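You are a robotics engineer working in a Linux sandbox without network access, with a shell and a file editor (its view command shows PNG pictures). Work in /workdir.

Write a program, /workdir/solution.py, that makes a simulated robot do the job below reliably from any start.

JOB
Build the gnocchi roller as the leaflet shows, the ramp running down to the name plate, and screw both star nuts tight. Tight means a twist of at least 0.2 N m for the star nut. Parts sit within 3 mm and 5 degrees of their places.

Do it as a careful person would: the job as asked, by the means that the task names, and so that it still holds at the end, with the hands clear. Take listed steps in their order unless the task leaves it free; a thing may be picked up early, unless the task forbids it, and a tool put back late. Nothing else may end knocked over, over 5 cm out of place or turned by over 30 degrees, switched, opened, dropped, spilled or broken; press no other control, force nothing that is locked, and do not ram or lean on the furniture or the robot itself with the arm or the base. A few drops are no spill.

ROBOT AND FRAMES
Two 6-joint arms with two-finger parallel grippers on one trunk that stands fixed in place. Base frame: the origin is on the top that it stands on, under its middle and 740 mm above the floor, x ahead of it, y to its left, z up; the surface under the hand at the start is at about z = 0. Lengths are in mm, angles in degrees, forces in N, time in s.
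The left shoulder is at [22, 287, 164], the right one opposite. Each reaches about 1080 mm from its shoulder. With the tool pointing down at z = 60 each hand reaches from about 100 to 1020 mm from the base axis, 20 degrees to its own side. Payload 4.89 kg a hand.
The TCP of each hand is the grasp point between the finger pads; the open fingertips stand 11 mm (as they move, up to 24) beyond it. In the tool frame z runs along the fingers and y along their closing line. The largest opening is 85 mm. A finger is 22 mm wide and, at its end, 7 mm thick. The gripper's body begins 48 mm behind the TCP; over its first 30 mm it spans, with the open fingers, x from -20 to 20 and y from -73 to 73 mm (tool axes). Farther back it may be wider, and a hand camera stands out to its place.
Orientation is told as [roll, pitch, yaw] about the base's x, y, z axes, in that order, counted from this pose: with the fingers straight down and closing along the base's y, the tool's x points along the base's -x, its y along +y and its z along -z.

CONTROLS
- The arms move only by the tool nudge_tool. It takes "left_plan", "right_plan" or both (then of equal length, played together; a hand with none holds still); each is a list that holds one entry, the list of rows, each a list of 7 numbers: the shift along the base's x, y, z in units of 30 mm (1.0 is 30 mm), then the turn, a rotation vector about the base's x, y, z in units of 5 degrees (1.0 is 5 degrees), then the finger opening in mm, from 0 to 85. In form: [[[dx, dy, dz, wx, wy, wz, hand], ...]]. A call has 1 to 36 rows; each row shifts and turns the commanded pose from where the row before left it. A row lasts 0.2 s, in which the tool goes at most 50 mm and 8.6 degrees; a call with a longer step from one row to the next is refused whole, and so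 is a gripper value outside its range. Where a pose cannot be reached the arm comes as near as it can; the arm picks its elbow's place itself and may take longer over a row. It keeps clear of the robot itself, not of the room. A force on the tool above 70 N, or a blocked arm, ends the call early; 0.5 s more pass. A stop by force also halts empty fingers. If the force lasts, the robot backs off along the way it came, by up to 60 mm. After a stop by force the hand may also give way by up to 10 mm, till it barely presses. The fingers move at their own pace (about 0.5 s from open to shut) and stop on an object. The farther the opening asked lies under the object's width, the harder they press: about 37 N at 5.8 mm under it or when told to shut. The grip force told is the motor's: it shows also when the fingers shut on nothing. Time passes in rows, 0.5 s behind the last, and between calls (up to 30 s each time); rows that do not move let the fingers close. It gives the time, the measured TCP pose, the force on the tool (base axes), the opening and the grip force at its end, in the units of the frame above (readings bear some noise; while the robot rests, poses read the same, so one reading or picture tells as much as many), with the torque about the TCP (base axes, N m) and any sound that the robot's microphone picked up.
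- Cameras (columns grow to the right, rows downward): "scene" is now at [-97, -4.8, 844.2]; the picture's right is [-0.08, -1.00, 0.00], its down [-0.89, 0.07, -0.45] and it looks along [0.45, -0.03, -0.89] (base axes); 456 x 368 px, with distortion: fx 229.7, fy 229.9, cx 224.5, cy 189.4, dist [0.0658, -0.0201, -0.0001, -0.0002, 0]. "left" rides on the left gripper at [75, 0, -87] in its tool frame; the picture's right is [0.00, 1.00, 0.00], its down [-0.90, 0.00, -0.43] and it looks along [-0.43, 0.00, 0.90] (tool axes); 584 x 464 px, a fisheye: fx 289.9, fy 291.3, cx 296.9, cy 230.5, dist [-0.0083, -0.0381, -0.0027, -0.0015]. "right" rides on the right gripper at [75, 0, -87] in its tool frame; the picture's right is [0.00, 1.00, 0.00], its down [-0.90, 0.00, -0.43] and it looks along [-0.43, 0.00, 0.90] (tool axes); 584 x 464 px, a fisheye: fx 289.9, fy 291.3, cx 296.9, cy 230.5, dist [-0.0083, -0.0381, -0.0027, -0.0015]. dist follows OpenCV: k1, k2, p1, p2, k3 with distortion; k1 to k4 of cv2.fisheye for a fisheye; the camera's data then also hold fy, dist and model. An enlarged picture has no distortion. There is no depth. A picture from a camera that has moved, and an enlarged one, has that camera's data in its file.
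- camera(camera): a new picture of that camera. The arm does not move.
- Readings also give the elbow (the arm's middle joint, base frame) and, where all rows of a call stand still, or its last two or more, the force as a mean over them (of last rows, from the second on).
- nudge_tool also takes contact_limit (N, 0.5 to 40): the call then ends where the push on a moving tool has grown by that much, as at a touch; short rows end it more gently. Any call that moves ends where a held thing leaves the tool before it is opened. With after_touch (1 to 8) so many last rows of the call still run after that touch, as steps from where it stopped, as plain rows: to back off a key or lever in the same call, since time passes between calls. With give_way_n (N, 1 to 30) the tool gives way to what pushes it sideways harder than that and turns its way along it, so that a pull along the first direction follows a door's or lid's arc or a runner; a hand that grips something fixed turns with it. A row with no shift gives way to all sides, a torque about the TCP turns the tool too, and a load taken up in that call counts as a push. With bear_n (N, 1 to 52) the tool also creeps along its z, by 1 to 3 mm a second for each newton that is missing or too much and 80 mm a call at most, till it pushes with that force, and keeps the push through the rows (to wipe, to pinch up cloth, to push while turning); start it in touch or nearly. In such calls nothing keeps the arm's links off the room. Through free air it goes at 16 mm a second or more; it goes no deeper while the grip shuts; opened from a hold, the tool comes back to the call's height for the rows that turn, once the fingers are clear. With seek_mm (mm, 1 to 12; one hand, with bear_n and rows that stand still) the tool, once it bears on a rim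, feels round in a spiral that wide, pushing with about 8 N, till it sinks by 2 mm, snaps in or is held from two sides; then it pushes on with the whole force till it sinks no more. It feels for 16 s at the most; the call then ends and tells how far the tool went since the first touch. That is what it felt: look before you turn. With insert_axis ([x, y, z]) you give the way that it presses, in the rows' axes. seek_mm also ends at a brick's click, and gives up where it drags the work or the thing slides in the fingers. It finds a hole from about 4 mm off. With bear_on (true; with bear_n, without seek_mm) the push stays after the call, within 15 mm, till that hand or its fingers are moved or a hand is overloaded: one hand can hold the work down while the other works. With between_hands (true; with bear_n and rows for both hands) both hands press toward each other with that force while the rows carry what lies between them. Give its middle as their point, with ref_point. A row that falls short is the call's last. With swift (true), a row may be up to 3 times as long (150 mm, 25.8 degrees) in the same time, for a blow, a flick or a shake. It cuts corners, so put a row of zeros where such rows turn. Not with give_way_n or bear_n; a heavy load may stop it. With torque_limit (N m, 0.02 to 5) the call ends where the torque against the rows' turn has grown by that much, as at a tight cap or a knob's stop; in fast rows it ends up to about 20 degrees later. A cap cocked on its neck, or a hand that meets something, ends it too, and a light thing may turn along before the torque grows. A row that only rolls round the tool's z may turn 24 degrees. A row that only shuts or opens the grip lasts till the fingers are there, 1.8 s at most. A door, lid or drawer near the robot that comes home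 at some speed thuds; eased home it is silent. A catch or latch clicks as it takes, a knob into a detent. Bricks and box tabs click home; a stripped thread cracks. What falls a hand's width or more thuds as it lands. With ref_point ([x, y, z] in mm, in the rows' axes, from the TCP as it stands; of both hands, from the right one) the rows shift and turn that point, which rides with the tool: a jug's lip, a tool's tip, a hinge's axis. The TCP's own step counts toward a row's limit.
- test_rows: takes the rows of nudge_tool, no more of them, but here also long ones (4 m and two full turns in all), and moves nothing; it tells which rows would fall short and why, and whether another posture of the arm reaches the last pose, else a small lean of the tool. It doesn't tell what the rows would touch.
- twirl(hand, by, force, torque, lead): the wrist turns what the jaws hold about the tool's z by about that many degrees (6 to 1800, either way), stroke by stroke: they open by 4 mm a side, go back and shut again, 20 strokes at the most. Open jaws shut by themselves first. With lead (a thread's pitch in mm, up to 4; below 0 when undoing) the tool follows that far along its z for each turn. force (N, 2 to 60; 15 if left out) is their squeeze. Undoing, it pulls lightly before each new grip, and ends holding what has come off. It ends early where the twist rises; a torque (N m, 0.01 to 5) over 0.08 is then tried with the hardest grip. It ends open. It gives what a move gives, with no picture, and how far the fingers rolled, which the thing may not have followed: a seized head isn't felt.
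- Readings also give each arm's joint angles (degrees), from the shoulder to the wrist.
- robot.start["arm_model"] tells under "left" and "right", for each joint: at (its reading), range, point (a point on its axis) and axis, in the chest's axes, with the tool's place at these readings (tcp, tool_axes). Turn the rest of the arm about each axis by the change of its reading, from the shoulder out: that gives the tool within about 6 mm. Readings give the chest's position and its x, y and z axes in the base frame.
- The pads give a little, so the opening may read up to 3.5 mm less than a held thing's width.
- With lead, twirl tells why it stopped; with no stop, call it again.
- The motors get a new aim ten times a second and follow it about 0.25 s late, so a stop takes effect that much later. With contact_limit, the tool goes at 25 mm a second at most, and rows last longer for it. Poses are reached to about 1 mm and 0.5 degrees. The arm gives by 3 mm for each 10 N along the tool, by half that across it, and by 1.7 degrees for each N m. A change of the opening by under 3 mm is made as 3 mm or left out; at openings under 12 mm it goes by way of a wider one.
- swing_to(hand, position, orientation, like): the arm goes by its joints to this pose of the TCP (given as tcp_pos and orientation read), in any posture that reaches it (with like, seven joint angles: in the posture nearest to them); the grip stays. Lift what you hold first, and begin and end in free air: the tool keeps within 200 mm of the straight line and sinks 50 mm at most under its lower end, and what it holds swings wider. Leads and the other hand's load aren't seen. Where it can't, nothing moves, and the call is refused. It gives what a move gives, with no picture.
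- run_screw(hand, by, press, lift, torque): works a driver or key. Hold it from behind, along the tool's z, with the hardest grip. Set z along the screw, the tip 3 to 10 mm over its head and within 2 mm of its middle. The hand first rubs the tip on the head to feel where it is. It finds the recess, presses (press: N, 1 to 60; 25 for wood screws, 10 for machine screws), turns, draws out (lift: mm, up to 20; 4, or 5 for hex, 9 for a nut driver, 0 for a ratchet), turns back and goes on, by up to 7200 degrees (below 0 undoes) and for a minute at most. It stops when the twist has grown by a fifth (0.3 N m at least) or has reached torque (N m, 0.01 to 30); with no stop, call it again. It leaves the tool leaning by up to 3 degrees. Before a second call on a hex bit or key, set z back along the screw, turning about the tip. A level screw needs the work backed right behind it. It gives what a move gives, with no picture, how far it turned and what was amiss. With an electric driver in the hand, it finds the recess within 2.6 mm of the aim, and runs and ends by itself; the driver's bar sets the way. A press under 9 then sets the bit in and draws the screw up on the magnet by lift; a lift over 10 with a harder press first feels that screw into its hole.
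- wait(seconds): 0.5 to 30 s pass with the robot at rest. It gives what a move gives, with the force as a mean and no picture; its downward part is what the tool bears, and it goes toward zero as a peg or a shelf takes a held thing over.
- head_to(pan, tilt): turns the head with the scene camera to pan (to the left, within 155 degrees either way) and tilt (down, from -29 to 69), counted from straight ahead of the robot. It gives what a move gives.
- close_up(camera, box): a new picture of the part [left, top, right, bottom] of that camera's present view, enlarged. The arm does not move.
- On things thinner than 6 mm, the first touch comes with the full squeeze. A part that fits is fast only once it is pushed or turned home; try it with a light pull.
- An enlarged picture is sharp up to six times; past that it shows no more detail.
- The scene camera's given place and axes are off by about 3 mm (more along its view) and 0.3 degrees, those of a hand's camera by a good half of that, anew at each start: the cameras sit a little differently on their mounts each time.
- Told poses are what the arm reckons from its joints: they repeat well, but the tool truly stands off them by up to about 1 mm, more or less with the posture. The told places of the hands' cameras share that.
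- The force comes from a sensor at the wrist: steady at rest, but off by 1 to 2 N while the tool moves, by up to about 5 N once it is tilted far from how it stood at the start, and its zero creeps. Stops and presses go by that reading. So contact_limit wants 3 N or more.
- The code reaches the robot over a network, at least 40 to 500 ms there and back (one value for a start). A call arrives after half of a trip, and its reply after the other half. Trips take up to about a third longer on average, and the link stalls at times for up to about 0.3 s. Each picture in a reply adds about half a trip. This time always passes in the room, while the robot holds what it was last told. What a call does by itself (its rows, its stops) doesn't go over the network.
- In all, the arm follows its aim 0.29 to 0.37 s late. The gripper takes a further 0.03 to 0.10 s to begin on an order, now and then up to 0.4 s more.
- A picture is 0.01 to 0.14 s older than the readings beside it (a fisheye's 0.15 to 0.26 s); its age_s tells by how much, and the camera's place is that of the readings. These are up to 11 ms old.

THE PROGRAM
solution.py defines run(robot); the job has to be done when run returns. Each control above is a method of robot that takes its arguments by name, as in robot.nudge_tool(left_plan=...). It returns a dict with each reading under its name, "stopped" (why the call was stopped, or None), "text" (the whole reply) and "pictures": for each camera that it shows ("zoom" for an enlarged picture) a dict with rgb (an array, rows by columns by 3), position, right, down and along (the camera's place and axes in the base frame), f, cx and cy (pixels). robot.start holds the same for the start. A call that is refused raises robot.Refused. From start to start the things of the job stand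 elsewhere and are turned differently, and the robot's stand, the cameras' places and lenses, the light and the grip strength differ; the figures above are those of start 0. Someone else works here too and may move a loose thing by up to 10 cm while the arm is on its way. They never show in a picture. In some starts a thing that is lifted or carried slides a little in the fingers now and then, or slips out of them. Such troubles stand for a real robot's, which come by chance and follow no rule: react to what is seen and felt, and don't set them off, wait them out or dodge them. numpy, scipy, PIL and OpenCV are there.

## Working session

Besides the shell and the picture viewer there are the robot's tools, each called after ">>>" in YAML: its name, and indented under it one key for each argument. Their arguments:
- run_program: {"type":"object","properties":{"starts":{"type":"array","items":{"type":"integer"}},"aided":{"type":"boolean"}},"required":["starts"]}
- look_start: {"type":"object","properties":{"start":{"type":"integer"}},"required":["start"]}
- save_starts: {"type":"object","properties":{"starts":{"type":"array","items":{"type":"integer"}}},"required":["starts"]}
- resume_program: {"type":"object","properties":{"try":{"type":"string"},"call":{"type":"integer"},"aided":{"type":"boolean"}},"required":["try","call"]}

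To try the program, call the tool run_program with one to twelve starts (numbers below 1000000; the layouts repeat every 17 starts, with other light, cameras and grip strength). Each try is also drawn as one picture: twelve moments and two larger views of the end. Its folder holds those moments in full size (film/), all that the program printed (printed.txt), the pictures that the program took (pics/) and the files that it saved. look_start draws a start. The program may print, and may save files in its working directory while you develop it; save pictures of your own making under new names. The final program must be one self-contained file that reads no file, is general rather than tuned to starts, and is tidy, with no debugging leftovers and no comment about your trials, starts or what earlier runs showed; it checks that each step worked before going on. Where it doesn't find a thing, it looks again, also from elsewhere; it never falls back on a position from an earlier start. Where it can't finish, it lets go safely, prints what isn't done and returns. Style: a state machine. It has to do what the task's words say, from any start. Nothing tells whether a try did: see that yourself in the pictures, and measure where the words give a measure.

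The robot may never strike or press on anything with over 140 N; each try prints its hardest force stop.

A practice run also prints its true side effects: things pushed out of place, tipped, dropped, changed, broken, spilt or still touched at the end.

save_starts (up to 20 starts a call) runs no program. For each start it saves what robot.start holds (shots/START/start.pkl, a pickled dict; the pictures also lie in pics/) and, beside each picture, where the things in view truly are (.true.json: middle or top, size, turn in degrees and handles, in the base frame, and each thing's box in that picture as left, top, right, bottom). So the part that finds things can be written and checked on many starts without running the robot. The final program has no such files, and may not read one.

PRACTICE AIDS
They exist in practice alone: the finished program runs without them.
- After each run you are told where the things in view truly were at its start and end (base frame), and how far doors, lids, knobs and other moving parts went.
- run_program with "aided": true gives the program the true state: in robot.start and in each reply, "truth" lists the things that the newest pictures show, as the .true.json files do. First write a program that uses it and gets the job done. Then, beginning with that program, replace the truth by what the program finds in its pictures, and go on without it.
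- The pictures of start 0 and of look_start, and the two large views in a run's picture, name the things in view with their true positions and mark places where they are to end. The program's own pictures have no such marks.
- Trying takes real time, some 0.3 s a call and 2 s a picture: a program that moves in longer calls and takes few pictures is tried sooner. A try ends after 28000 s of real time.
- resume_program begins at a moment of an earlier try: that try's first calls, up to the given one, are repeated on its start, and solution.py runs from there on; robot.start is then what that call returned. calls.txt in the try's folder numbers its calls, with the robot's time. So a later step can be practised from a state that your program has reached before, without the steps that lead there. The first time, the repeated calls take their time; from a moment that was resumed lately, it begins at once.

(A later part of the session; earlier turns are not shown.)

```bash
cd /workdir && cat src/i_job.py
```

```text
# ---------------------------------------------------------------- the job

SQUEEZE = 10.0
PITCH, TIGHT = 1.25, 0.3
PATIENCE = 15


class State(enum.Enum):
    """Each state is run by the method of Job that it names."""
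    START = "start"
    CALIBRATE = "calibrate"
    SURVEY = "survey"
    FIND = "find"
    CHOOSE = "choose"
    INSPECT = "inspect"
    MAKE_ROOM = "make_room"
    SHOVE = "shove"
    APPROACH = "approach"
    GRASP = "grasp"
    CARRY = "carry"
    INSERT = "insert"
    SET_DOWN = "set_down"
    SCREW = "screw"
    RELEASE = "release"
    VERIFY = "verify"
    RECOVER = "recover"
    FINISH = "finish"
    GIVE_UP = "give_up"
    DONE = None


class Job:
    def __init__(self, robot):
        self.robot, self.body, self.world = robot, Body(robot), World()
        self.steps = list(STEPS)
        self.calibrated = False
        self.hand = None       # the hand that is at work; the other one is parked
        self.part = None       # the part that it deals with
        self.plan, self.purpose = None, Purpose.MOUNT
        self.seat = None       # the plan's place, as seen from the base
        self.hold = None       # the part's pose in the tool frame, while it is held
        self.gripped = None    # that pose as the grasp, or the last slide, left it
        self.tight = False
        self.setbacks = self.misses = 0

    def run(self):
        state = State.START
        while state is not State.DONE:
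            state = state if self.setbacks < PATIENCE else State.GIVE_UP
            try:
                state = getattr(self, state.value)()
            except (Setback, self.robot.Refused) as reason:
                print(f"Setback in {state.name}: {reason}")
                state, self.setbacks = State.RECOVER, self.setbacks + 1

    @property
    def step(self):
        return self.steps[0]

    # ---- getting about

    def room(self):
        return Room(self.world, self.hand, None if self.hold is None else self.part)

    def go(self, pose):
        stops = self.room().route(self.hand.pose, pose, self.hold)
        if stops is None:
            raise Setback("there is no clear way")
        self.hand.travel(stops)

    def go_to_see(self, point, distance, turned=0.0):
        """Takes the hand's camera over a point, the hand turned by at least so much. Tells whether it could."""
        room = self.room()
        for pose in room.viewpoints(point, distance):
            stops = between(pose, self.hand.pose)[1] >= turned and room.way_to(pose)
            if stops:
                self.hand.travel(stops)
                return True
        return False

    def park(self):
        if self.hand:
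            self.hand.travel(self.room().way_back(PARKS[self.hand.name]))
            self.hand.trail, self.hand.opening, self.hand = [], WIDEST, None

    def let_go(self, opening):
        """Opens the fingers and draws them back. Returns why they stopped early, or None."""
        hand, self.hold = self.hand, None
        hand.grip(opening)
        back = backed(hand.pose, BACK_OFF)
        return hand.feel(back, 12, step=5) if self.room().arm_gaps(back[None])[0][0] > 0 else None

    def use(self, hand):
        if hand is not self.hand:
            self.park()
            self.hand = hand

    def hands_for(self, point):
        """Both hands, the one that sees a point more easily first."""
        def strain(hand):
            room = Room(self.world, hand)
            return room.strain(np.array(room.viewpoints(point, 250) + [np.eye(4)])).min()
        return sorted(self.body.hands, key=lambda hand: strain(hand) + np.linalg.norm(hand.arm.root - point) / 300)

    def send_to_see(self, point, distance):
        for hand in self.hands_for(point):
            self.use(hand)
            if self.go_to_see(point, distance):
                return True
        return False

    # ---- looking

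    def look_round(self, thing, seen):
        """This sighting or, if it leaves doubt, a better one from a wider picture."""
        if seen.match < SURE:
            found = self.world.find(thing, self.hand.look(thing.corners, 200, tiles=2), ranks=3)
            return found if found.merit > max(SURE, seen.merit + 0.05) else seen
        return seen

    def expect(self, thing, view, least=FOUND):
        seen = self.look_round(thing, self.world.locate(thing, view))
        if seen.merit < least:
            if thing in self.world.parts:
                self.world.forget(thing)
            raise Setback(f"the {thing.kind.name} is not where it was")
        thing.put(seen.pose)

    def examine(self, margin):
        """Measures the part and what stands round it with the hand's camera."""
        world, part = self.world, self.part
        view = self.hand.look(part.corners, margin)
        for thing in world.standing(part, world.leaflet, world.mast):
            if thing.hulls.distance(part.corners, 80.0).min() < 60:
                seen = world.track(thing, view)
                if thing in world.parts and seen.seen > 0.6:
                    seen = world.locate(thing, view)
                if seen.edges > 0.55 and seen.seen > (0.1 if thing in world.boards else 0.4):
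                    thing.put(seen.pose)
        self.expect(part, view)

    def holding(self):
        return self.hold is not None and self.hand.gap > self.plan.grasp.width - 0.6 * SQUEEZE

    def slides(self, view):
        """Poses that the held part may have slid to: a little down, or wherever the picture hints at."""
        tool, pivot = self.hand.pose, apply(self.gripped, self.plan.grasp.point)
        shifts, sunk, hinted = lattice(17.5, 17.5, 2.5)[:, [0, 2, 1]] @ tool[:3, :3].T, [], []
        for angle in leans(48, 4):
            pose = tool @ shift(*pivot) @ rot_y(angle) @ shift(*-pivot) @ self.gripped
            merits = rate_shifts(self.part.shape, pose, shifts, view, Hulls(), 2.5)
            hinted.append((merits.max(), shift(*shifts[merits.argmax()]) @ pose))
            sunk += [lifted(pose, -depth) for depth in (3, 6, 9, 12) if abs(angle) <= 12]
        return sunk + [pose for _, pose in sorted(hinted, key=lambda hint: -hint[0])[:6]]

    def measure_hold(self, view):
        """Finds where the part sits in the fingers; it may have slid along them or turned between them."""
        tool, shape, alone = self.hand.pose, self.part.shape, Hulls()
        if not self.holding():
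            raise Setback("the part has left the fingers")
        seen, again = (fit(shape, tool @ hold, view, alone, [2, 1, 2, 1, 2, 1], tool)
                       for hold in (self.gripped, self.hold))
        seen = again if again.merit > seen.merit + 0.03 else seen

        def gain(other):
            return other.merit - seen.merit - 0.002 * min(sum(between(other.pose, seen.pose)), 20)

        slid = max((fit(shape, pose, view, alone, [4, 1, 4, 1, 4, 1], tool, FINE) for pose in self.slides(view)),
                   key=gain)
        if slid.merit > FOUND and gain(slid) > 0.03:
            seen, self.gripped = slid, inv(tool) @ slid.pose
        if seen.merit > 0.35:
            self.hold = inv(tool) @ seen.pose
        self.part.pose = tool @ self.hold

    def sight_seat(self):
        """Measures the held part and the base in one picture. Returns the tool pose that seats the part."""
        world, base = self.world, self.world.base
        view = self.hand.look(np.r_[base.corners, apply(self.hand.pose @ self.hold, self.part.shape.corners)])
        self.measure_hold(view)
        seen = self.look_round(base, world.track(base, view))
        if seen.match < FOUND:
            raise Setback("the base is not where it was")
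        base.put(seen.pose)
        place = base.pose @ self.seat
        if self.step.kind is PUSHER:
            expected = base.pose @ next(step.place for step in STEPS if step.kind is HOPPER)
            hopper = fit(HOPPER.shape, expected, view, self.part.hulls, [1, 1, 0.3, 0.2, 0.2, 1.5], reaches=FINE)
            place = hopper.pose @ inv(expected) @ place
        return place @ inv(self.hold)

    def sight_seated(self):
        """Measures the base, and the part as it sits at its place. Tells whether the picture showed it."""
        world, part = self.world, self.part
        view = self.hand.look(np.r_[world.base.corners, part.corners])
        seen = world.track(world.base, view)
        if seen.match > 0.6:
            world.base.put(seen.pose)
        place = world.base.pose @ self.step.place
        if part.kind is NUT:
            poses = [lifted(place, height) @ rot_z(spin) for height in np.arange(0, 12, 1.5) for spin in leans(30, 12)]
            seen = world.pick_out(part, view, poses, [0.7, 0.7, 2, 1, 1, 15])
        else:
            spin_slack = 1.5 if part.kind.axis is None else 8
            poses = [part.pose] + [place @ rot_x(spin) @ way for spin in self.step.spins for way in part.kind.doubles]
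            seen = world.pick_out(part, view, poses, [1.5, 1.5, 2, spin_slack, spin_slack, 1.5])
        if seen.merit > 0.58:
            part.put(seen.pose)
        return seen.merit > 0.58

    def offset(self, part):
        return part.kind.offset(part.pose, self.world.base.pose @ self.step.place)

    def on_rod(self, part):
        sideways, upward, angle = self.offset(part)
        return part.kind is NUT and sideways < 3 and upward < 10 and angle < 8

    def seated(self, part):
        if part.kind is NUT:
            return self.tight and self.on_rod(part)
        sideways, upward, angle = self.offset(part)
        return sideways < 3 and abs(upward) < 2.2 and angle < 3.5

    # ---- planning

    def candidates(self):
        """The loose parts that would do for the step; a nut that is on its rod already has no rival."""
        parts = [part for part in self.world.loose() if part.kind is self.step.kind]
        return [part for part in parts if self.on_rod(part)] or parts

    def lost(self):
        return self.world.leaflet.pose is None or self.world.base.pose is None or (
            self.calibrated and not self.candidates())

    def places(self, part, purpose):
        """Where a part may go for a purpose. A resting place costs the more, the harder it is to go on from there."""
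        if purpose is Purpose.MOUNT:
            step = next(step for step in self.steps if step.kind is part.kind)
            return [Place(part.pose, 0.0)] if self.on_rod(part) else final_places(self.world, step)
        places = resting_places(self.world, part, part.kind.ways_down(purpose))
        costs = np.array([place.cost + DETOURS[purpose] for place in places])
        for after in list(Purpose)[:purpose] * bool(places):
            goals = self.places(part, after)
            for room in [Room(self.world, hand, part, share=1.0) for hand in self.body.hands if goals]:
                costs = np.minimum(costs, room.prospects(part.kind.grasps_for(after), places, goals))
        return [Place(place.pose, cost) for place, cost in zip(places, costs)]

    def tasks(self):
        """The parts that may be picked up next, and what for. What lies in the way comes first; it is put aside
        unless it is all that does, and is the part that is needed."""
        parts, spare = self.candidates(), 8.0 * (self.setbacks < PATIENCE // 3)
        in_the_way = [part for part in self.world.in_the_way(self.step, spare) if not self.on_rod(part)]
        if len(in_the_way) > 1 or not set(in_the_way) <= set(parts):
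            return in_the_way, ASIDE
        return in_the_way or parts, list(Purpose)

    def best_plan(self, hands, parts, purposes):
        """The cheapest plan and its purpose. The more a part has been handled, the less a detour is worth."""
        best = None, None
        for purpose, part in itertools.product(purposes, parts):
            detour = DETOURS[purpose] * (1 + part.handled)
            if not best[0] or best[0].cost > detour + EASIEST * purpose:
                places = [place._replace(cost=place.cost + detour) for place in self.places(part, purpose)]
                for room in (Room(self.world, hand, part, share=1.0) for hand in hands):
                    plan = places and room.plan(part.kind.grasps_for(purpose), places)
                    if plan and (not best[0] or plan.cost < best[0].cost):
                        best = plan, purpose
        return best

    def plan_onward(self, purposes):
        """Plans anew for the part as it is held now; the last resort is to put it back. Tells whether it could."""
        self.part.pose = self.hand.pose @ self.hold
        grasp = self.plan.grasp._replace(pose=inv(self.hold))
        for purpose in purposes:
            places = self.places(self.part, purpose) + [Place(self.part.taken_from[-1], 30)] * (purpose is Purpose.MOVE)
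            plan = places and self.room().plan([grasp], places, holding=True)
            if plan:
                self.adopt(plan, purpose)
                return True
        return False

    def adopt(self, plan, purpose):
        self.use(plan.hand)
        self.plan, self.part, self.purpose = plan, plan.part, purpose
        self.seat = inv(self.world.base.pose) @ plan.place

    # ---- the states

    def start(self):
        """Lifts both hands out of the head's view and finds the base and the leaflet."""
        for hand in self.body.hands:
            hand.travel([PARKS[hand.name]])
            hand.trail.clear()
        self.body.face_table()
        view = self.body.survey()
        self.world.leaflet.pose = self.world.base.pose = None
        self.body.camera.balance(view, self.world.hulls())
        self.world.find_landmarks(view)
        return State.FIND if self.lost() else State.CALIBRATE

    def calibrate(self):
        """Sights the base from two sides with each hand, then with the head, to learn how the cameras sit."""
        base, others = self.world.base, self.world.hulls(self.world.base)
        for hand in self.body.hands:
            self.use(hand)
            sightings = []
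            for turned in (0, 115):
                if self.go_to_see(base.middle, 260, turned):
                    view = hand.look(base.corners, 25)
                    hand.camera.balance(view, self.world.hulls())
                    self.expect(base, view, SURE)
                    sightings.append((view, base.pose))
            correction, base.pose = calibrate(sightings, base.shape, levelled(base.pose), others,
                                              (1.2, 1.2, 2, 0.12, 0.12, 0.12), (5, 5, 0.3, 0.1, 0.1, 3))
            for view, _ in sightings:
                view.correct(correction)
                if between(correction, np.eye(4))[0] > 12 or judge(base.shape, base.pose, view, others).merit < SURE:
                    raise Setback("the views of the base do not agree")
            hand.camera.correction = correction
        self.park()
        view = self.body.survey()
        seen = self.world.locate(base, view)
        if seen.merit < FOUND or between(seen.pose, base.pose)[0] > 20:
            raise Setback("the head does not see the base where the hands did")
        self.body.camera.correction, _ = calibrate([(view, seen.pose)], base.shape, base.pose, others,
                                                   (3, 3, 4, 0.3, 0.3, 0.3), (0.4, 0.4, 0.3, 0.1, 0.1, 0.1))
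        view.correct(self.body.camera.correction)
        self.calibrated, self.world.leaflet.pose, self.setbacks = True, None, 0
        self.world.take_stock(view)
        self.world.remember(view)
        return State.FIND if self.lost() else State.CHOOSE

    def survey(self):
        """Checks from above that all things stand where they did."""
        self.park()
        self.plan = None
        self.world.review(self.body.survey())
        return State.FIND if self.lost() else State.CHOOSE

    def find(self):
        """Looks round the base and over the table with the hands' cameras for what the head did not find."""
        spots, base = TABLE_MIDDLE + sorted(lattice(200, 450, 200)[::2], key=np.linalg.norm), self.world.base
        for spot in spots if base.pose is None else np.r_[apply(base.pose, level(circle(150, 4), 0)), spots]:
            if self.send_to_see(spot, 430):
                view = self.hand.look(spot[None], 400, tiles=2)
                if self.calibrated:
                    self.world.take_stock(view, ranks=3)
                else:
                    self.world.find_landmarks(view)
                if not self.lost():
                    return State.CHOOSE if self.calibrated else State.CALIBRATE
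        self.setbacks += PATIENCE // 3
        raise Setback("something that is needed is nowhere to be seen")

    def choose(self):
        """Picks a part, a hand and a grasp. A part that lies badly is first put down in a better way."""
        plan, purpose = self.best_plan([self.hand] if self.hand else self.body.hands, *self.tasks())
        if plan and (not self.hand or plan.cost < (self.plan.cost + 3 if self.plan else 5)):
            self.adopt(plan, purpose)
            return State.APPROACH
        if self.hand:
            self.park()
            return State.CHOOSE
        return State.INSPECT

    def inspect(self):
        """Takes a closer look at a part that there seems to be no way to handle."""
        parts, self.setbacks = self.tasks()[0], self.setbacks + 2
        self.part, self.plan = parts[self.setbacks // 2 % len(parts)], None
        if self.setbacks >= PATIENCE or not self.send_to_see(self.part.middle, 270):
            raise Setback(f"there is no way to handle the {self.part.kind.name}")
        self.examine(60)
        self.park()
        return State.CHOOSE if self.best_plan(self.body.hands, *self.tasks())[0] else State.MAKE_ROOM

    def make_room(self):
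        """Puts aside what lies against the part."""
        plan, purpose = self.best_plan(self.body.hands, self.world.beside(self.part), ASIDE)
        if not plan:
            return State.SHOVE
        self.adopt(plan, purpose)
        return State.APPROACH

    def shove(self):
        """Slides the part with the shut fingers to where there is more room to take it."""
        world, part = self.world, self.part
        rooms = [Room(world, hand, part, share=1.0) for hand in self.body.hands]
        places = sliding_places(world, part, rooms)
        shoves = [room.shove(places, Room(world.cranked(angle), room.hand, part))
                  for angle in (0, 40, -40) for room in rooms]
        shove = min(filter(None, shoves), key=lambda shove: shove.cost, default=None)
        if not shove:
            return State.INSPECT
        self.use(shove.hand)
        hand, hand.opening = self.hand, 0.0
        self.go(backed(shove.pose, BACK_OFF))
        part.taken_from += [part.pose, shift(*shove.way) @ part.pose]
        touched = hand.feel(backed(shove.pose, -15 * shove.on_top), 4, step=1.5)
        if shove.on_top and not touched:
            raise Setback("the fingers did not meet the part")
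        hand.follow(straight(hand.pose, shift(*shove.way) @ hand.pose, 4, 5)[1:],
                    **dict(bear_n=8, contact_limit=25) if touched else dict(contact_limit=8))
        hand.feel(backed(hand.pose, BACK_OFF), 12, step=5)
        part.pose = part.taken_from[-1]
        self.park()
        if not self.send_to_see(part.middle, 270):
            return State.SURVEY
        self.examine(70)
        return State.CHOOSE

    def approach(self):
        """Looks at the part from above the things, and again from close by."""
        hand, part, grasp = self.hand, self.part, self.plan.grasp
        hand.opening, planned = self.plan.opening, part.pose
        for high in (True, False):
            hover = backed(part.pose @ grasp.pose, HOVER)
            self.go(self.room().above(hover) if high else hover)
            self.examine(70 if high else 35)
            distance, angle = between(planned, part.pose)
            if distance > 15 or angle > 15:
                self.setbacks += 1
                return State.CHOOSE
        if self.seated(part):
            return State.VERIFY
        room, pick = Room(self.world, hand, part), part.pose @ grasp.pose
        fingers = room.fingers(pick, grasp)
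        if not np.isfinite(fingers.cost) or not hand.reaches([pick]):
            self.setbacks += 1
            return State.CHOOSE
        hand.opening = fingers.opening
        return State.GRASP

    def grasp(self):
        hand, grasp = self.hand, self.plan.grasp
        pick = self.part.pose @ grasp.pose
        hand.move(backed(pick, HOVER - 10))
        hand.settle(backed(pick, 40), 0.5)
        stopped = hand.feel(pick, 8, step=4)
        if stopped or between(hand.pose, pick)[0] > 3:
            raise Setback(f"the fingers did not get round the part: {stopped}")
        hand.grip(grasp.width - SQUEEZE)
        if abs(hand.gap - grasp.width) > 4:
            raise Setback(f"the fingers shut to {hand.gap:.0f} mm instead of {grasp.width:.0f}")
        hold = inv(hand.pose) @ self.part.pose
        self.hold = self.gripped = shift(y=-apply(hold, grasp.point)[1]) @ hold
        self.part.taken_from.append(self.part.pose)
        self.misses = 0
        return State.SCREW if self.on_rod(self.part) else State.CARRY

    def carry(self):
        """Lifts the part and takes it over its place."""
        hand = self.hand
        if hand.pose[2, 3] < self.room().above(hand.pose, self.hold)[2, 3] - 15:
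            stopped = hand.feel(lifted(hand.pose, 22), 20, step=5)
            if stopped:
                raise Setback(stopped)
        self.go(self.room().above(self.plan.place @ inv(self.hold), self.hold))
        return State.INSERT if self.purpose is Purpose.MOUNT else State.SET_DOWN

    def line_up(self, sight, height):
        """Brings the part to this height over its place, by what sight() measures. Returns the tool's goal."""
        hand = self.hand
        for _ in range(6):
            goal = sight()
            hover = lifted(goal, height)
            distance, angle = between(hand.pose, hover)
            if distance < 2.5 and angle < 1.5:
                return goal
            over = lifted(hover, max(0, hand.pose[2, 3] - hover[2, 3]))
            distance, angle = between(hand.pose, over)
            if distance > 15 or angle > 10:
                self.go(self.room().above(goal, self.hold))
                continue
            room = self.room()
            if not np.isfinite(room.fingers(goal, self.plan.grasp).cost + room.strain(goal[None])[0]):
                raise Setback("the hand would not fit at the place with the part held so")
            hand.settle(over, 0.7)
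            stopped = hand.feel(hover, 10, step=5)
            if stopped:
                raise Setback(stopped)
        raise Setback("the part does not come to rest over its place")

    def insert(self):
        """Lowers the part into its place, by feel."""
        hand, kind = self.hand, self.part.kind
        goal = self.line_up(self.sight_seat, kind.entry + 10)
        hand.settle(lifted(goal, kind.entry + 3), 0.3)
        hand.feel(lifted(goal, -3), 8)
        short = hand.pose[2, 3] - goal[2, 3]
        if not self.holding():
            raise Setback("the part has left the fingers")
        if kind is NUT and 2 < short < 9:
            return State.SCREW
        if kind is not NUT and (short < 2.5 or short < kind.entry / 3 and self.misses):
            return State.RELEASE
        raise Setback(f"the part stopped {short:.1f} mm above its place")

    def set_down(self):
        """Puts the part down, to take it anew."""
        def sight():
            self.measure_hold(self.hand.look(apply(self.hand.pose @ self.hold, self.part.shape.corners), 20))
            return self.plan.place @ inv(self.hold)

        goal = self.line_up(sight, 12)
        self.hand.feel(lifted(goal, -6), 4, step=1.5)
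        if not self.holding():
            raise Setback("the part has left the fingers")
        if self.hand.pose[2, 3] > goal[2, 3] + 7 and not self.misses:
            raise Setback("something is in the way under the part")
        return State.RELEASE

    def screw(self):
        """Twirls the nut down its rod till the twist says that it is tight."""
        hand, nut = self.hand, self.part
        nut.pose, self.hold, self.tight = hand.pose @ self.hold, None, False
        for _ in range(8):
            reply = self.body.call("twirl", hand=hand.name, by=1080, force=15, torque=TIGHT, lead=PITCH)
            hand.opening = hand.gap
            if not self.sight_seated() or not self.on_rod(nut):
                raise Setback("the nut is not on its rod")
            if "torque asked" in (reply["stopped"] or "") and self.offset(nut)[1] < 2.2:
                self.tight = True
                return State.RELEASE
            place = lifted(self.world.base.pose @ self.step.place, max(0, self.offset(nut)[1]))
            upright = aligning(hand.pose[:3, 2], -UP) @ shift(*-hand.pose[:3, 3]) @ hand.pose
            hand.settle(shift(*apply(place, self.plan.grasp.pose[2, 3] * UP)) @ upright, 0.7)
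        raise Setback("the nut does not get tight")

    def release(self):
        hand = self.hand
        if self.hold is not None:
            self.part.pose = hand.pose @ self.hold
        fingers = Room(self.world, hand, self.part).fingers(hand.pose, self.plan.grasp)
        stopped = self.let_go(fingers.opening or self.plan.release)
        if stopped:
            raise Setback(stopped)
        return State.VERIFY

    def verify(self):
        """Checks that the part stands as it was put."""
        part, self.plan = self.part, None
        if self.purpose is not Purpose.MOUNT:
            self.examine(40)
            self.setbacks += 1
            return State.CHOOSE
        for attempt in range(3):
            if attempt and not self.go_to_see(part.middle, 230, turned=55):
                break
            if self.sight_seated() and self.seated(part):
                print(f"The {self.step.name} is in place.")
                self.world.mount(part)
                self.steps.pop(0)
                self.setbacks, self.tight = 0, False
                for hand in self.body.hands:
                    hand.shunned.clear()
                return State.SURVEY if self.steps else State.FINISH
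        self.examine(60)
        print(f"The {self.step.name} does not sit right.")
        self.setbacks += 1
        return State.CHOOSE

    def recover(self):
        """Goes on with the part if it is still held, and else draws the hand back for a new survey."""
        hand = self.hand
        if hand:
            hand.shunned.append(hand.pose)
        if self.holding():
            self.misses += 1
            hand.feel(self.room().above(hand.pose, self.hold), 25, step=5)
            if self.plan_onward(list(Purpose)[self.purpose is not Purpose.MOUNT or self.misses > 2:]):
                return State.CARRY
            raise Setback("there is no place for the part that is held")
        dropped = self.hold is not None
        if dropped:
            self.part.pose, self.hold = hand.pose @ self.hold, None
        if hand and hand.pose[2, 3] < self.room().above(hand.pose, headroom=10)[2, 3]:
            self.let_go(max(self.plan.opening if self.plan else 0, hand.gap + 5))
        if dropped and self.purpose is Purpose.MOUNT and self.offset(self.part)[0] < 10:
            self.part.pose = self.world.base.pose @ self.seat
            return State.VERIFY
        return State.SURVEY if self.calibrated else State.START

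    def finish(self):
        self.park()
        print("The gnocchi roller is built.")
        return State.DONE

    def give_up(self):
        """Puts down what is held, parks the hands and tells what is left."""
        print("Not done: " + ", ".join(step.name for step in self.steps))
        try:
            if self.holding():
                if self.plan_onward(ASIDE):
                    self.go(self.room().above(self.plan.place @ inv(self.hold), self.hold))
                self.hand.feel(lifted(self.hand.pose, -self.hand.pose[2, 3]), 5, step=4)
            if self.hand:
                self.let_go(self.hand.gap + 14)
            self.park()
        except (Setback, self.robot.Refused) as reason:
            print(f"The hand could not be parked: {reason}")
        return State.DONE


def run(robot):
    Job(robot).run()
```

```bash
cd /workdir && for s in 81 84 87; do echo "== $s"; grep -n -B14 -A8 "fingers shut" runs/043_start$s/log.txt | cut -c1-190; done
```

```text
== 81
160-   seated d061 True off [1.0 0.8 0.1] m0.76 s1.00 base [-0.0 -0.1 0.2 -0.0 0.0 -0.1]
161-    ! twirl the twist at the wrist rose to the torque asked for {'fingers rolled': 306.0, 'strokes': 4} [379.2 -58.7 164.9] F [-0.4 -0.1 -0.5] T [0.02, -0.07, 0.02] gap 39.5
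162-   seated d062 True off [0.6 -0.9 0.4] m0.79 s0.87 base [-0.3 0.2 0.1 0.6 -0.1 -0.1]
163-RELEASE t=688 cpu=118 wall=05:28:18 call~300 first star nut
164-VERIFY t=694 cpu=118 wall=05:28:22 call~302 first star nut
165-   seated d063 True off [0.6 -1.5 0.1] m0.75 s0.87 base [0.3 -0.2 0.1 0.0 -0.1 0.0]
166-SURVEY t=694 cpu=119 wall=05:28:23 call~303 second star nut
167-   d064 missing []
168-CHOOSE t=700 cpu=122 wall=05:28:36 call~313 second star nut
169-  plan LAY left c21.1 w 15 open 33 33 lean 2>11 from [553.3 -184.6 28.0] tilt89 yaw57 to [545.5 -98.9 23.6] tilt79 yaw96
170-APPROACH t=700 cpu=138 wall=05:29:09 call~315 second star nut
171-   see d065 star nut d [1.1 0.0 -0.7 7.2 -3.7 -0.3] m0.78 e0.80 c0.73 s1.00
172-   see d066 star nut d [0.3 0.2 0.5 4.4 -2.4 -0.3] m0.79 e0.82 c0.72 s1.00
173-GRASP t=730 cpu=139 wall=05:29:17 call~320 second star nut
174:  SETBACK the fingers shut to 5 mm instead of 15
175-  gap 4.8
176-RECOVER t=740 cpu=139 wall=05:29:24 call~325 second star nut
177-SURVEY t=745 cpu=139 wall=05:29:27 call~327 second star nut
178-   note star nut [581.6 -129.0 23.7] tilt79 yaw52 m0.66 moved 64
179-   d067 missing []
180-CHOOSE t=751 cpu=147 wall=05:29:43 call~337 second star nut
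181-  plan LAY left c22.9 w 15 open 33 33 lean 11>11 from [581.6 -129.0 23.7] tilt79 yaw52 to [565.8 -78.4 23.9] tilt79 yaw6
182-APPROACH t=751 cpu=165 wall=05:30:33 call~339 second star nut
== 84
187-SET_DOWN t=708 cpu=120 wall=05:27:54 call~350 second star nut
188-   hold d072 [0.2 -0.1 -0.2 0.0 -0.0 -0.1] m0.82 e0.94 c0.55 s0.57 gap 26.1
189-   hold d073 [-0.3 0.0 -0.3 0.3 0.1 -0.4] m0.83 e0.96 c0.54 s0.57 gap 26.1
190-    ! nudge_tool row 12 (right hand): touch  [516.7 -159.8 64.8] F [0.7 -1.8 1.4] T [0.16, 0.02, 0.13] gap 26.1
191-    feel short by [-0.1 0.3 6.5]
192-RELEASE t=715 cpu=121 wall=05:28:03 call~355 second star nut
193-VERIFY t=720 cpu=122 wall=05:28:07 call~357 second star nut
194-   see d074 star nut d [1.1 -1.1 -1.2 0.3 -0.9 3.9] m0.86 e0.90 c0.75 s1.00
195-CHOOSE t=720 cpu=122 wall=05:28:08 call~358 second star nut
196-  plan MOUNT right c0.6 w 26.2 open 44 44 lean 1>0 from [530.9 -170.5 15.6] tilt1 yaw94 to [426.6 95.5 109.9] tilt0 yaw154
197-APPROACH t=720 cpu=122 wall=05:28:09 call~360 second star nut
198-   see d075 star nut d [-0.7 1.7 -0.9 -0.1 0.5 -2.0] m0.88 e0.90 c0.83 s0.89
199-   see d076 star nut d [-0.4 -0.3 0.6 -0.3 0.0 -0.0] m0.77 e0.79 c0.71 s1.00
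200-GRASP t=727 cpu=123 wall=05:28:15 call~365 second star nut
201:  SETBACK the fingers shut to 16 mm instead of 26
202-  gap 15.9
203-RECOVER t=736 cpu=123 wall=05:28:21 call~369 second star nut
204-SURVEY t=741 cpu=123 wall=05:28:23 call~371 second star nut
205-   note star nut [520.9 -243.6 27.2] tilt88 yaw34 m0.67 moved 121
206-   d077 missing []
207-CHOOSE t=746 cpu=131 wall=05:28:45 call~381 second star nut
208-  plan STAND right c31.1 w 26.2 open 38 44 lean 35>53 from [520.9 -243.6 27.2] tilt88 yaw37 to [449.8 -169.6 16.0] tilt0 yaw90
209-APPROACH t=746 cpu=133 wall=05:28:52 call~383 second star nut
== 87
164-   seated d061 True off [0.5 0.4 0.3] m0.81 s1.00 base [0.1 -0.4 0.0 -0.0 0.0 0.0]
165-    ! twirl the twist at the wrist rose to the torque asked for {'fingers rolled': 226.0, 'strokes': 4} [320.7 17.6 165.5] F [0.4 -1.0 -1.4] T [0.16, 0.08, -0.01] gap 39.5
166-   seated d062 True off [0.3 0.5 0.2] m0.87 s1.00 base [0.4 0.4 -0.6 -0.3 0.3 -0.1]
167-RELEASE t=726 cpu=107 wall=05:28:17 call~321 first star nut
168-VERIFY t=732 cpu=107 wall=05:28:21 call~323 first star nut
169-   seated d063 True off [0.3 0.1 0.3] m0.82 s1.00 base [-0.2 0.0 0.1 0.0 0.0 0.0]
170-SURVEY t=732 cpu=107 wall=05:28:23 call~324 second star nut
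171-   d064 missing []
172-CHOOSE t=737 cpu=110 wall=05:28:35 call~334 second star nut
173-  plan STAND right c14.8 w 26.2 open 44 44 lean 20>20 from [615.3 258.3 15.6] tilt1 yaw-16 to [474.2 295.8 16.1] tilt0 yaw0
174-APPROACH t=737 cpu=114 wall=05:28:49 call~338 second star nut
175-   see d065 star nut d [-0.5 -1.0 -0.1 -0.6 1.3 -0.1] m0.82 e0.86 c0.73 s1.00
176-   see d066 star nut d [0.7 0.8 0.4 0.3 -0.5 0.0] m0.87 e0.90 c0.80 s1.00
177-GRASP t=757 cpu=115 wall=05:28:57 call~343 second star nut
178:  SETBACK the fingers shut to 16 mm instead of 26
179-  gap 16.3
180-RECOVER t=766 cpu=115 wall=05:29:03 call~347 second star nut
181-SURVEY t=772 cpu=115 wall=05:29:06 call~349 second star nut
182-   note star nut [556.0 348.2 23.4] tilt79 yaw33 m0.64 moved 114
183-   d067 missing []
184-CHOOSE t=778 cpu=133 wall=05:29:35 call~359 second star nut
185-  plan STAND right c18.5 w 26.2 open 44 44 lean 26>53 from [556.0 348.2 23.4] tilt79 yaw21 to [474.9 295.7 16.0] tilt0 yaw-150
186-APPROACH t=778 cpu=135 wall=05:29:49 call~361 second star nut
```

```bash
cd /workdir && grep -n -B34 -A8 "come to rest" runs/043_start81/log.txt | cut -c1-190; cat dev/log.py
```

```text
165-   seated d063 True off [0.6 -1.5 0.1] m0.75 s0.87 base [0.3 -0.2 0.1 0.0 -0.1 0.0]
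166-SURVEY t=694 cpu=119 wall=05:28:23 call~303 second star nut
167-   d064 missing []
168-CHOOSE t=700 cpu=122 wall=05:28:36 call~313 second star nut
169-  plan LAY left c21.1 w 15 open 33 33 lean 2>11 from [553.3 -184.6 28.0] tilt89 yaw57 to [545.5 -98.9 23.6] tilt79 yaw96
170-APPROACH t=700 cpu=138 wall=05:29:09 call~315 second star nut
171-   see d065 star nut d [1.1 0.0 -0.7 7.2 -3.7 -0.3] m0.78 e0.80 c0.73 s1.00
172-   see d066 star nut d [0.3 0.2 0.5 4.4 -2.4 -0.3] m0.79 e0.82 c0.72 s1.00
173-GRASP t=730 cpu=139 wall=05:29:17 call~320 second star nut
174-  SETBACK the fingers shut to 5 mm instead of 15
175-  gap 4.8
176-RECOVER t=740 cpu=139 wall=05:29:24 call~325 second star nut
177-SURVEY t=745 cpu=139 wall=05:29:27 call~327 second star nut
178-   note star nut [581.6 -129.0 23.7] tilt79 yaw52 m0.66 moved 64
179-   d067 missing []
180-CHOOSE t=751 cpu=147 wall=05:29:43 call~337 second star nut
181-  plan LAY left c22.9 w 15 open 33 33 lean 11>11 from [581.6 -129.0 23.7] tilt79 yaw52 to [565.8 -78.4 23.9] tilt79 yaw6
182-APPROACH t=751 cpu=165 wall=05:30:33 call~339 second star nut
183-   see d068 star nut d [1.3 -1.2 -1.4 13.9 -12.5 5.5] m0.80 e0.84 c0.71 s1.00
184-CHOOSE t=785 cpu=168 wall=05:30:46 call~341 second star nut
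185-  plan LAY left c23.6 w 15 open 23 33 lean 14>11 from [582.8 -130.3 22.3] tilt79 yaw60 to [566.3 -78.3 22.8] tilt79 yaw18
186-APPROACH t=785 cpu=181 wall=05:31:18 call~343 second star nut
187-   see d069 star nut d [-0.1 -0.2 -0.6 -1.8 2.2 -0.8] m0.83 e0.89 c0.69 s0.99
188-   see d070 star nut d [0.1 -0.1 0.7 -2.1 1.6 -0.3] m0.84 e0.93 c0.63 s1.00
189-GRASP t=807 cpu=182 wall=05:31:24 call~348 second star nut
190-  gap 14.8
191-CARRY t=816 cpu=182 wall=05:31:29 call~352 second star nut
192-SET_DOWN t=822 cpu=182 wall=05:31:36 call~354 second star nut
193-   hold d071 [0.4 0.5 -1.4 0.1 0.3 -0.1] m0.62 e0.98 c0.22 s0.22 gap 14.8
194-   hold d072 [-5.2 -0.3 14.7 -0.0 22.8 0.2] m0.58 e0.66 c0.82 s0.22 gap 14.8
195-   hold d073 [5.3 0.2 -15.2 -0.0 -22.5 -0.1] m0.73 e0.98 c0.70 s0.22 gap 14.8
196-   hold d074 [0.2 -0.1 0.3 0.1 -0.1 -0.1] m0.61 e0.99 c0.19 s0.22 gap 14.8
197-   hold d075 [-4.5 0.1 13.2 -0.1 23.3 0.1] m0.61 e0.72 c0.81 s0.21 gap 14.8
198-   hold d076 [4.5 0.1 -13.3 0.1 -23.3 -0.1] m0.74 e0.99 c0.71 s0.22 gap 14.8
199:  SETBACK the part does not come to rest over its place
200-RECOVER t=847 cpu=185 wall=05:32:08 call~370 second star nut
201-  plan LAY left c7.8 w 15 open 33 33 lean 12>12 from [566.6 -77.8 50.5] tilt79 yaw19 to [548.2 -109.2 22.8] tilt79 yaw138
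202-CARRY t=849 cpu=198 wall=05:32:36 call~372 second star nut
203-SET_DOWN t=869 cpu=198 wall=05:32:43 call~373 second star nut
204-   hold d077 [-0.5 -0.2 0.6 0.1 0.1 0.0] m0.80 e0.99 c0.94 s0.22 gap 14.8
205-   hold d078 [0.0 -0.0 -0.3 0.0 0.0 -0.0] m0.75 e0.90 c0.94 s0.22 gap 14.8
206-    ! nudge_tool row 11 (left hand): touch  [555.7 -105.2 46.3] F [-1.4 1.1 1.7] T [-0.19, -0.18, -0.08] gap 14.8
207-    feel short by [0.0 -0.0 7.5]


import traceback, time as _time, os
_L=open('log.txt','w',buffering=1); _J=[None]; _T=[0.0]; _N=[0]; _TRUTH={}
def log(*a): print(*a,file=_L)
def f1(v): return '['+' '.join('%.1f'%x for x in np.ravel(v))+']'
def ps(p): return 'None' if p is None else '%s tilt%.0f yaw%.0f'%(f1(p[:3,3]),angle_between(p[:3,2],UP),heading(p[:2,0]))
def shot(tag,view,items,others=Hulls()):
    _N[0]+=1; cv2.imwrite('d%03d_%s.jpg'%(_N[0],tag.replace(' ','')),draw(view,items,others),[1,88]); return 'd%03d'%_N[0]
def wrapm(cls,name):
    def deco(f):
        old=getattr(cls,name); setattr(cls,name,lambda self,*a,**k: f(old,self,*a,**k))
    return deco
@wrapm(Body,'call')
def _(old,s,control,**k):
    r=old(s,control,**k); _T[0]=r['time']
    extra={a:b for a,b in r.items() if not a.startswith(('left_','right_','chest','head')) and a not in('text','truth','pictures','time','stopped') and 'joints allow' not in a and not a.startswith('stopped')}
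    if r['stopped'] or extra:
        h=_J[0].hand
        log('    !',control,(r['stopped'] or '').replace('the force on the tool changed by as much as was asked','touch').replace('stopped in ','').split(';')[0][:90],extra or '',*((f1(h.pose[:3,3]),'F',f1(r[h.name+'_wrist_force']),'T',r[h.name+'_torque'],'gap',h.gap) if h else ()))
    return r
for _s in State:
    if _s.value:
        def _mk(s):
            @wrapm(Job,s.value)
            def _(old,j):
                _J[0]=j; log('%s t=%.0f cpu=%.0f wall=%s call~%d %s'%(s.name,_T[0],_time.process_time(),_time.strftime('%H:%M:%S'),_C[0],j.steps[0].name if j.steps else ''))
                pickle.dump(snapshot(j,s),open('snap%04d.pkl'%_C[0],'wb'))
                try: return old(j)
                except Setback as e: log('  SETBACK',e); raise
                except Exception: log(traceback.format_exc()); raise
                finally:
                    if s.name=='CALIBRATE': log('  corr',*[f1(untwist(c.correction)*[1,1,1,10,10,10]) for c in(j.body.camera,*[h.camera for h in j.body.hands])],'base',ps(j.world.base.pose))
                    if s.name=='GRASP': log('  gap',j.hand.gap)
        _mk(_s)
_C=[0]; _M=[]; _S=[None]; _RESUME=None; _HOOK=None
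class Counting:
    def __init__(s,robot,start): s.r,s.start,s.Refused=robot,start,robot.Refused
    def __getattr__(s,n):
        def call(**k):
            _C[0]+=1; return getattr(s.r,n)(**k)
        return call
def snapshot(j,state):
    w=j.world; p=j.plan; ix=lambda t: w.parts.index(t) if t in w.parts else None
    return dict(things=[(t.kind.name,t.pose,t.clarity) for t in(w.base,w.leaflet,*w.boards,*w.parts)],handled=[t.taken_from for t in w.parts],refuted=w.refuted,mounted=list(_M),steps=len(j.steps),
        cams=[(c.correction,c.table_tint) for c in(j.body.camera,*[h.camera for h in j.body.hands])],hands=[(h.pose,h.gap,h.opening) for h in j.body.hands],eye=j.body.eye,trails=[(h.trail,h.shunned) for h in j.body.hands],
        hand=j.hand and j.hand.name,part=ix(j.part),plan=p and (p.cost,p.hand.name,ix(p.part),tuple(p.grasp),p.place,p.opening,p.release),purpose=j.purpose.name,state=state.name,call=_C[0],start=_S[0],
        plain={k:v for k,v in vars(j).items() if k not in('robot','body','world','steps','hand','part','plan','purpose','start')},hold=j.hold)
def restore(robot,s):
    st=dict(s['start']); st['pictures']={k:dict(p,rgb=np.zeros(p['rgb'],np.uint8)) for k,p in st['pictures'].items()}
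    j=Job(Counting(robot,st)); w=j.world; KN={k.name:k for k in globals().values() if isinstance(k,Kind)}; _C[0]=s['call']; _S[0]=s['start']
    w.parts=[Thing(KN[n]) for n,p,c in s['things'][4:]]
    for t,(n,p,c) in zip((w.base,w.leaflet,*w.boards,*w.parts),s['things']): t.pose,t.clarity=p,c
    for t,h in zip(w.parts,s['handled']): t.taken_from=[np.eye(4)]*h if isinstance(h,int) else list(h)
    w.refuted=s.get('refuted',[])
    for n,p in s['mounted']: w.base.shape=w.base.shape.carrying(KN[n].shape,p); _M.append((n,p)); w.mounted.append((KN[n],p))
    j.steps=STEPS[len(STEPS)-s['steps']:]; H={h.name:h for h in j.body.hands}
    for c,(a,b) in zip((j.body.camera,*[h.camera for h in j.body.hands]),s['cams']): c.correction,c.table_tint=a,b
    for h,(a,b,c) in zip(j.body.hands,s['hands']): h.pose,h.gap,h.opening=a,b,c
    for h,t in zip(j.body.hands,s.get("trails",())): h.trail,h.shunned=t
    j.body.eye=s['eye']; j.hand=H.get(s['hand']); j.part=None if s['part'] is None else w.parts[s['part']]; j.purpose=Purpose[s['purpose']]; vars(j).update(s['plain'])
    p=s['plan']
    if p: j.plan=Plan(p[0],H[p[1]],None if p[2] is None else w.parts[p[2]],Grasp(*(p[3]+(85.0,))[:6]),*p[4:])
    return j
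def run(robot):
    if _RESUME:
        import base64,zlib
        s=pickle.loads(zlib.decompress(base64.b64decode(_RESUME))); j=restore(robot,s); first=[State[s['state'].replace('DRAG','SHOVE')]]; real=j.start
        if _HOOK: first[0]=_HOOK(j) or first[0]
        j.start=lambda: first.pop() if first else real()
        return j.run()
    _S[0]={k:v for k,v in robot.start.items() if k!='pictures'}; _S[0]['pictures']={k:dict(p,rgb=p['rgb'].shape) for k,p in robot.start['pictures'].items()}
    Job(Counting(robot,robot.start)).run()
@wrapm(World,'mount')
def _(old,w,t):
    _M.append((t.kind.name,inv(w.base.pose)@t.pose)); old(w,t)
@wrapm(Job,'adopt')
def _(old,j,p,pu):
    old(j,p,pu); G=p.part.pose@p.grasp.pose; T=p.place@p.grasp.pose
    log('  plan',pu.name,p.hand.name,'c%.1f'%p.cost,'w',p.grasp.width,'open',p.opening,p.release,'lean %.0f>%.0f'%(angle_between(G[:3,2],-UP),angle_between(T[:3,2],-UP)),'from',ps(p.part.pose),'to',ps(p.place))
_V=[None]
@wrapm(Camera,'zoom')
def _(old,c,boxes):
    _V[0]=old(c,boxes); return _V[0]
def scene_shot(w,v,tag):
    n=shot(tag,v,[(t.shape,t.pose,'%s %.2f'%(t.kind.name,t.clarity)) for t in w.standing(w.mast)])
    log('  ',n,'missing',[t.kind.name for t in(w.base,w.leaflet,*w.boards,*w.parts) if t.pose is None])
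@wrapm(World,'take_stock')
def _(old,w,v,**k):
    old(w,v,**k); scene_shot(w,v,'stock')
@wrapm(World,'note')
def _(old,w,t,s):
    if s.pose is not None and(t.pose is None or t.kind.apart(t.pose,s.pose)>6): log('   note',t.kind.name,ps(s.pose),'m%.2f'%s.merit,'' if t.pose is None else 'moved %.0f'%t.kind.apart(t.pose,s.pose))
    old(w,t,s)
@wrapm(Job,'expect')
def _(old,j,t,v,*a):
    p=t.pose
    try: old(j,t,v,*a)
    finally:
        q=p if t.pose is None else t.pose; o=j.world.hulls(t); s=judge(t.shape,q,v,o)
        log('   see',shot('see'+t.kind.name[:5],v,[(t.shape,q)],o),t.kind.name,'d',f1(np.r_[(q-p)[:3,3],rotvec(q@inv(p))]),'m%.2f e%.2f c%.2f s%.2f'%(s.merit,s.edges,s.colour,s.seen))
@wrapm(Job,'measure_hold')
def _(old,j,v):
    h=j.hold; old(j,v); s=judge(j.part.shape,j.part.pose,v,Hulls()); m=j.part.shape.middle
    log('   hold',shot('hold',v,[(j.part.shape,j.part.pose)]),f1(np.r_[apply(j.hold,m)-apply(h,m),rotvec(j.hold@inv(h))]),'m%.2f e%.2f c%.2f s%.2f'%(s.merit,s.edges,s.colour,s.seen),'gap',j.hand.gap)
@wrapm(Job,'sight_seat')
def _(old,j):
    b=j.world.base; p=b.pose; g=old(j); o=j.world.hulls(b); s=judge(b.shape,b.pose,_V[0],o)
    log('   base',shot('base',_V[0],[(b.shape,b.pose)],o),f1(untwist(inv(p)@b.pose)),'m%.2f s%.2f'%(s.merit,s.seen),'to go',f1(np.r_[(g-j.hand.pose)[:3,3],rotvec(g@inv(j.hand.pose))])); j._goal=g
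    return g
@wrapm(Job,'sight_seated')
def _(old,j):
    b=j.world.base; p=b.pose; r=old(j); o=j.world.hulls(j.part); s=judge(j.part.shape,j.part.pose,_V[0],o)
    log('   seated',shot('seated',_V[0],[(j.part.shape,j.part.pose)],o),r,'off',f1(j.offset(j.part)),'m%.2f s%.2f'%(s.merit,s.seen),'base',f1(untwist(inv(p)@b.pose)))
    return r
@wrapm(Hand,'feel')
def _(old,h,target,force,**k):
    r=old(h,target,force,**k)
    if r: log('    feel short by',f1((h.pose-target)[:3,3]))
    return r
@wrapm(Hand,'reaches')
def _(old,h,stops):
    r=old(h,stops)
    if not r: log('    unreachable',h.name,ps(stops[-1]))
    return r
@wrapm(Room,'shove')
def _(old,r,*a):
    x=old(r,*a)
    if x: log('   shove',r.hand.name,'c%.1f'%x.cost,f1(x.way),x.on_top,'lean %.0f'%angle_between(x.pose[:3,2],-UP),f1(x.pose[:3,3]))
    return x
```

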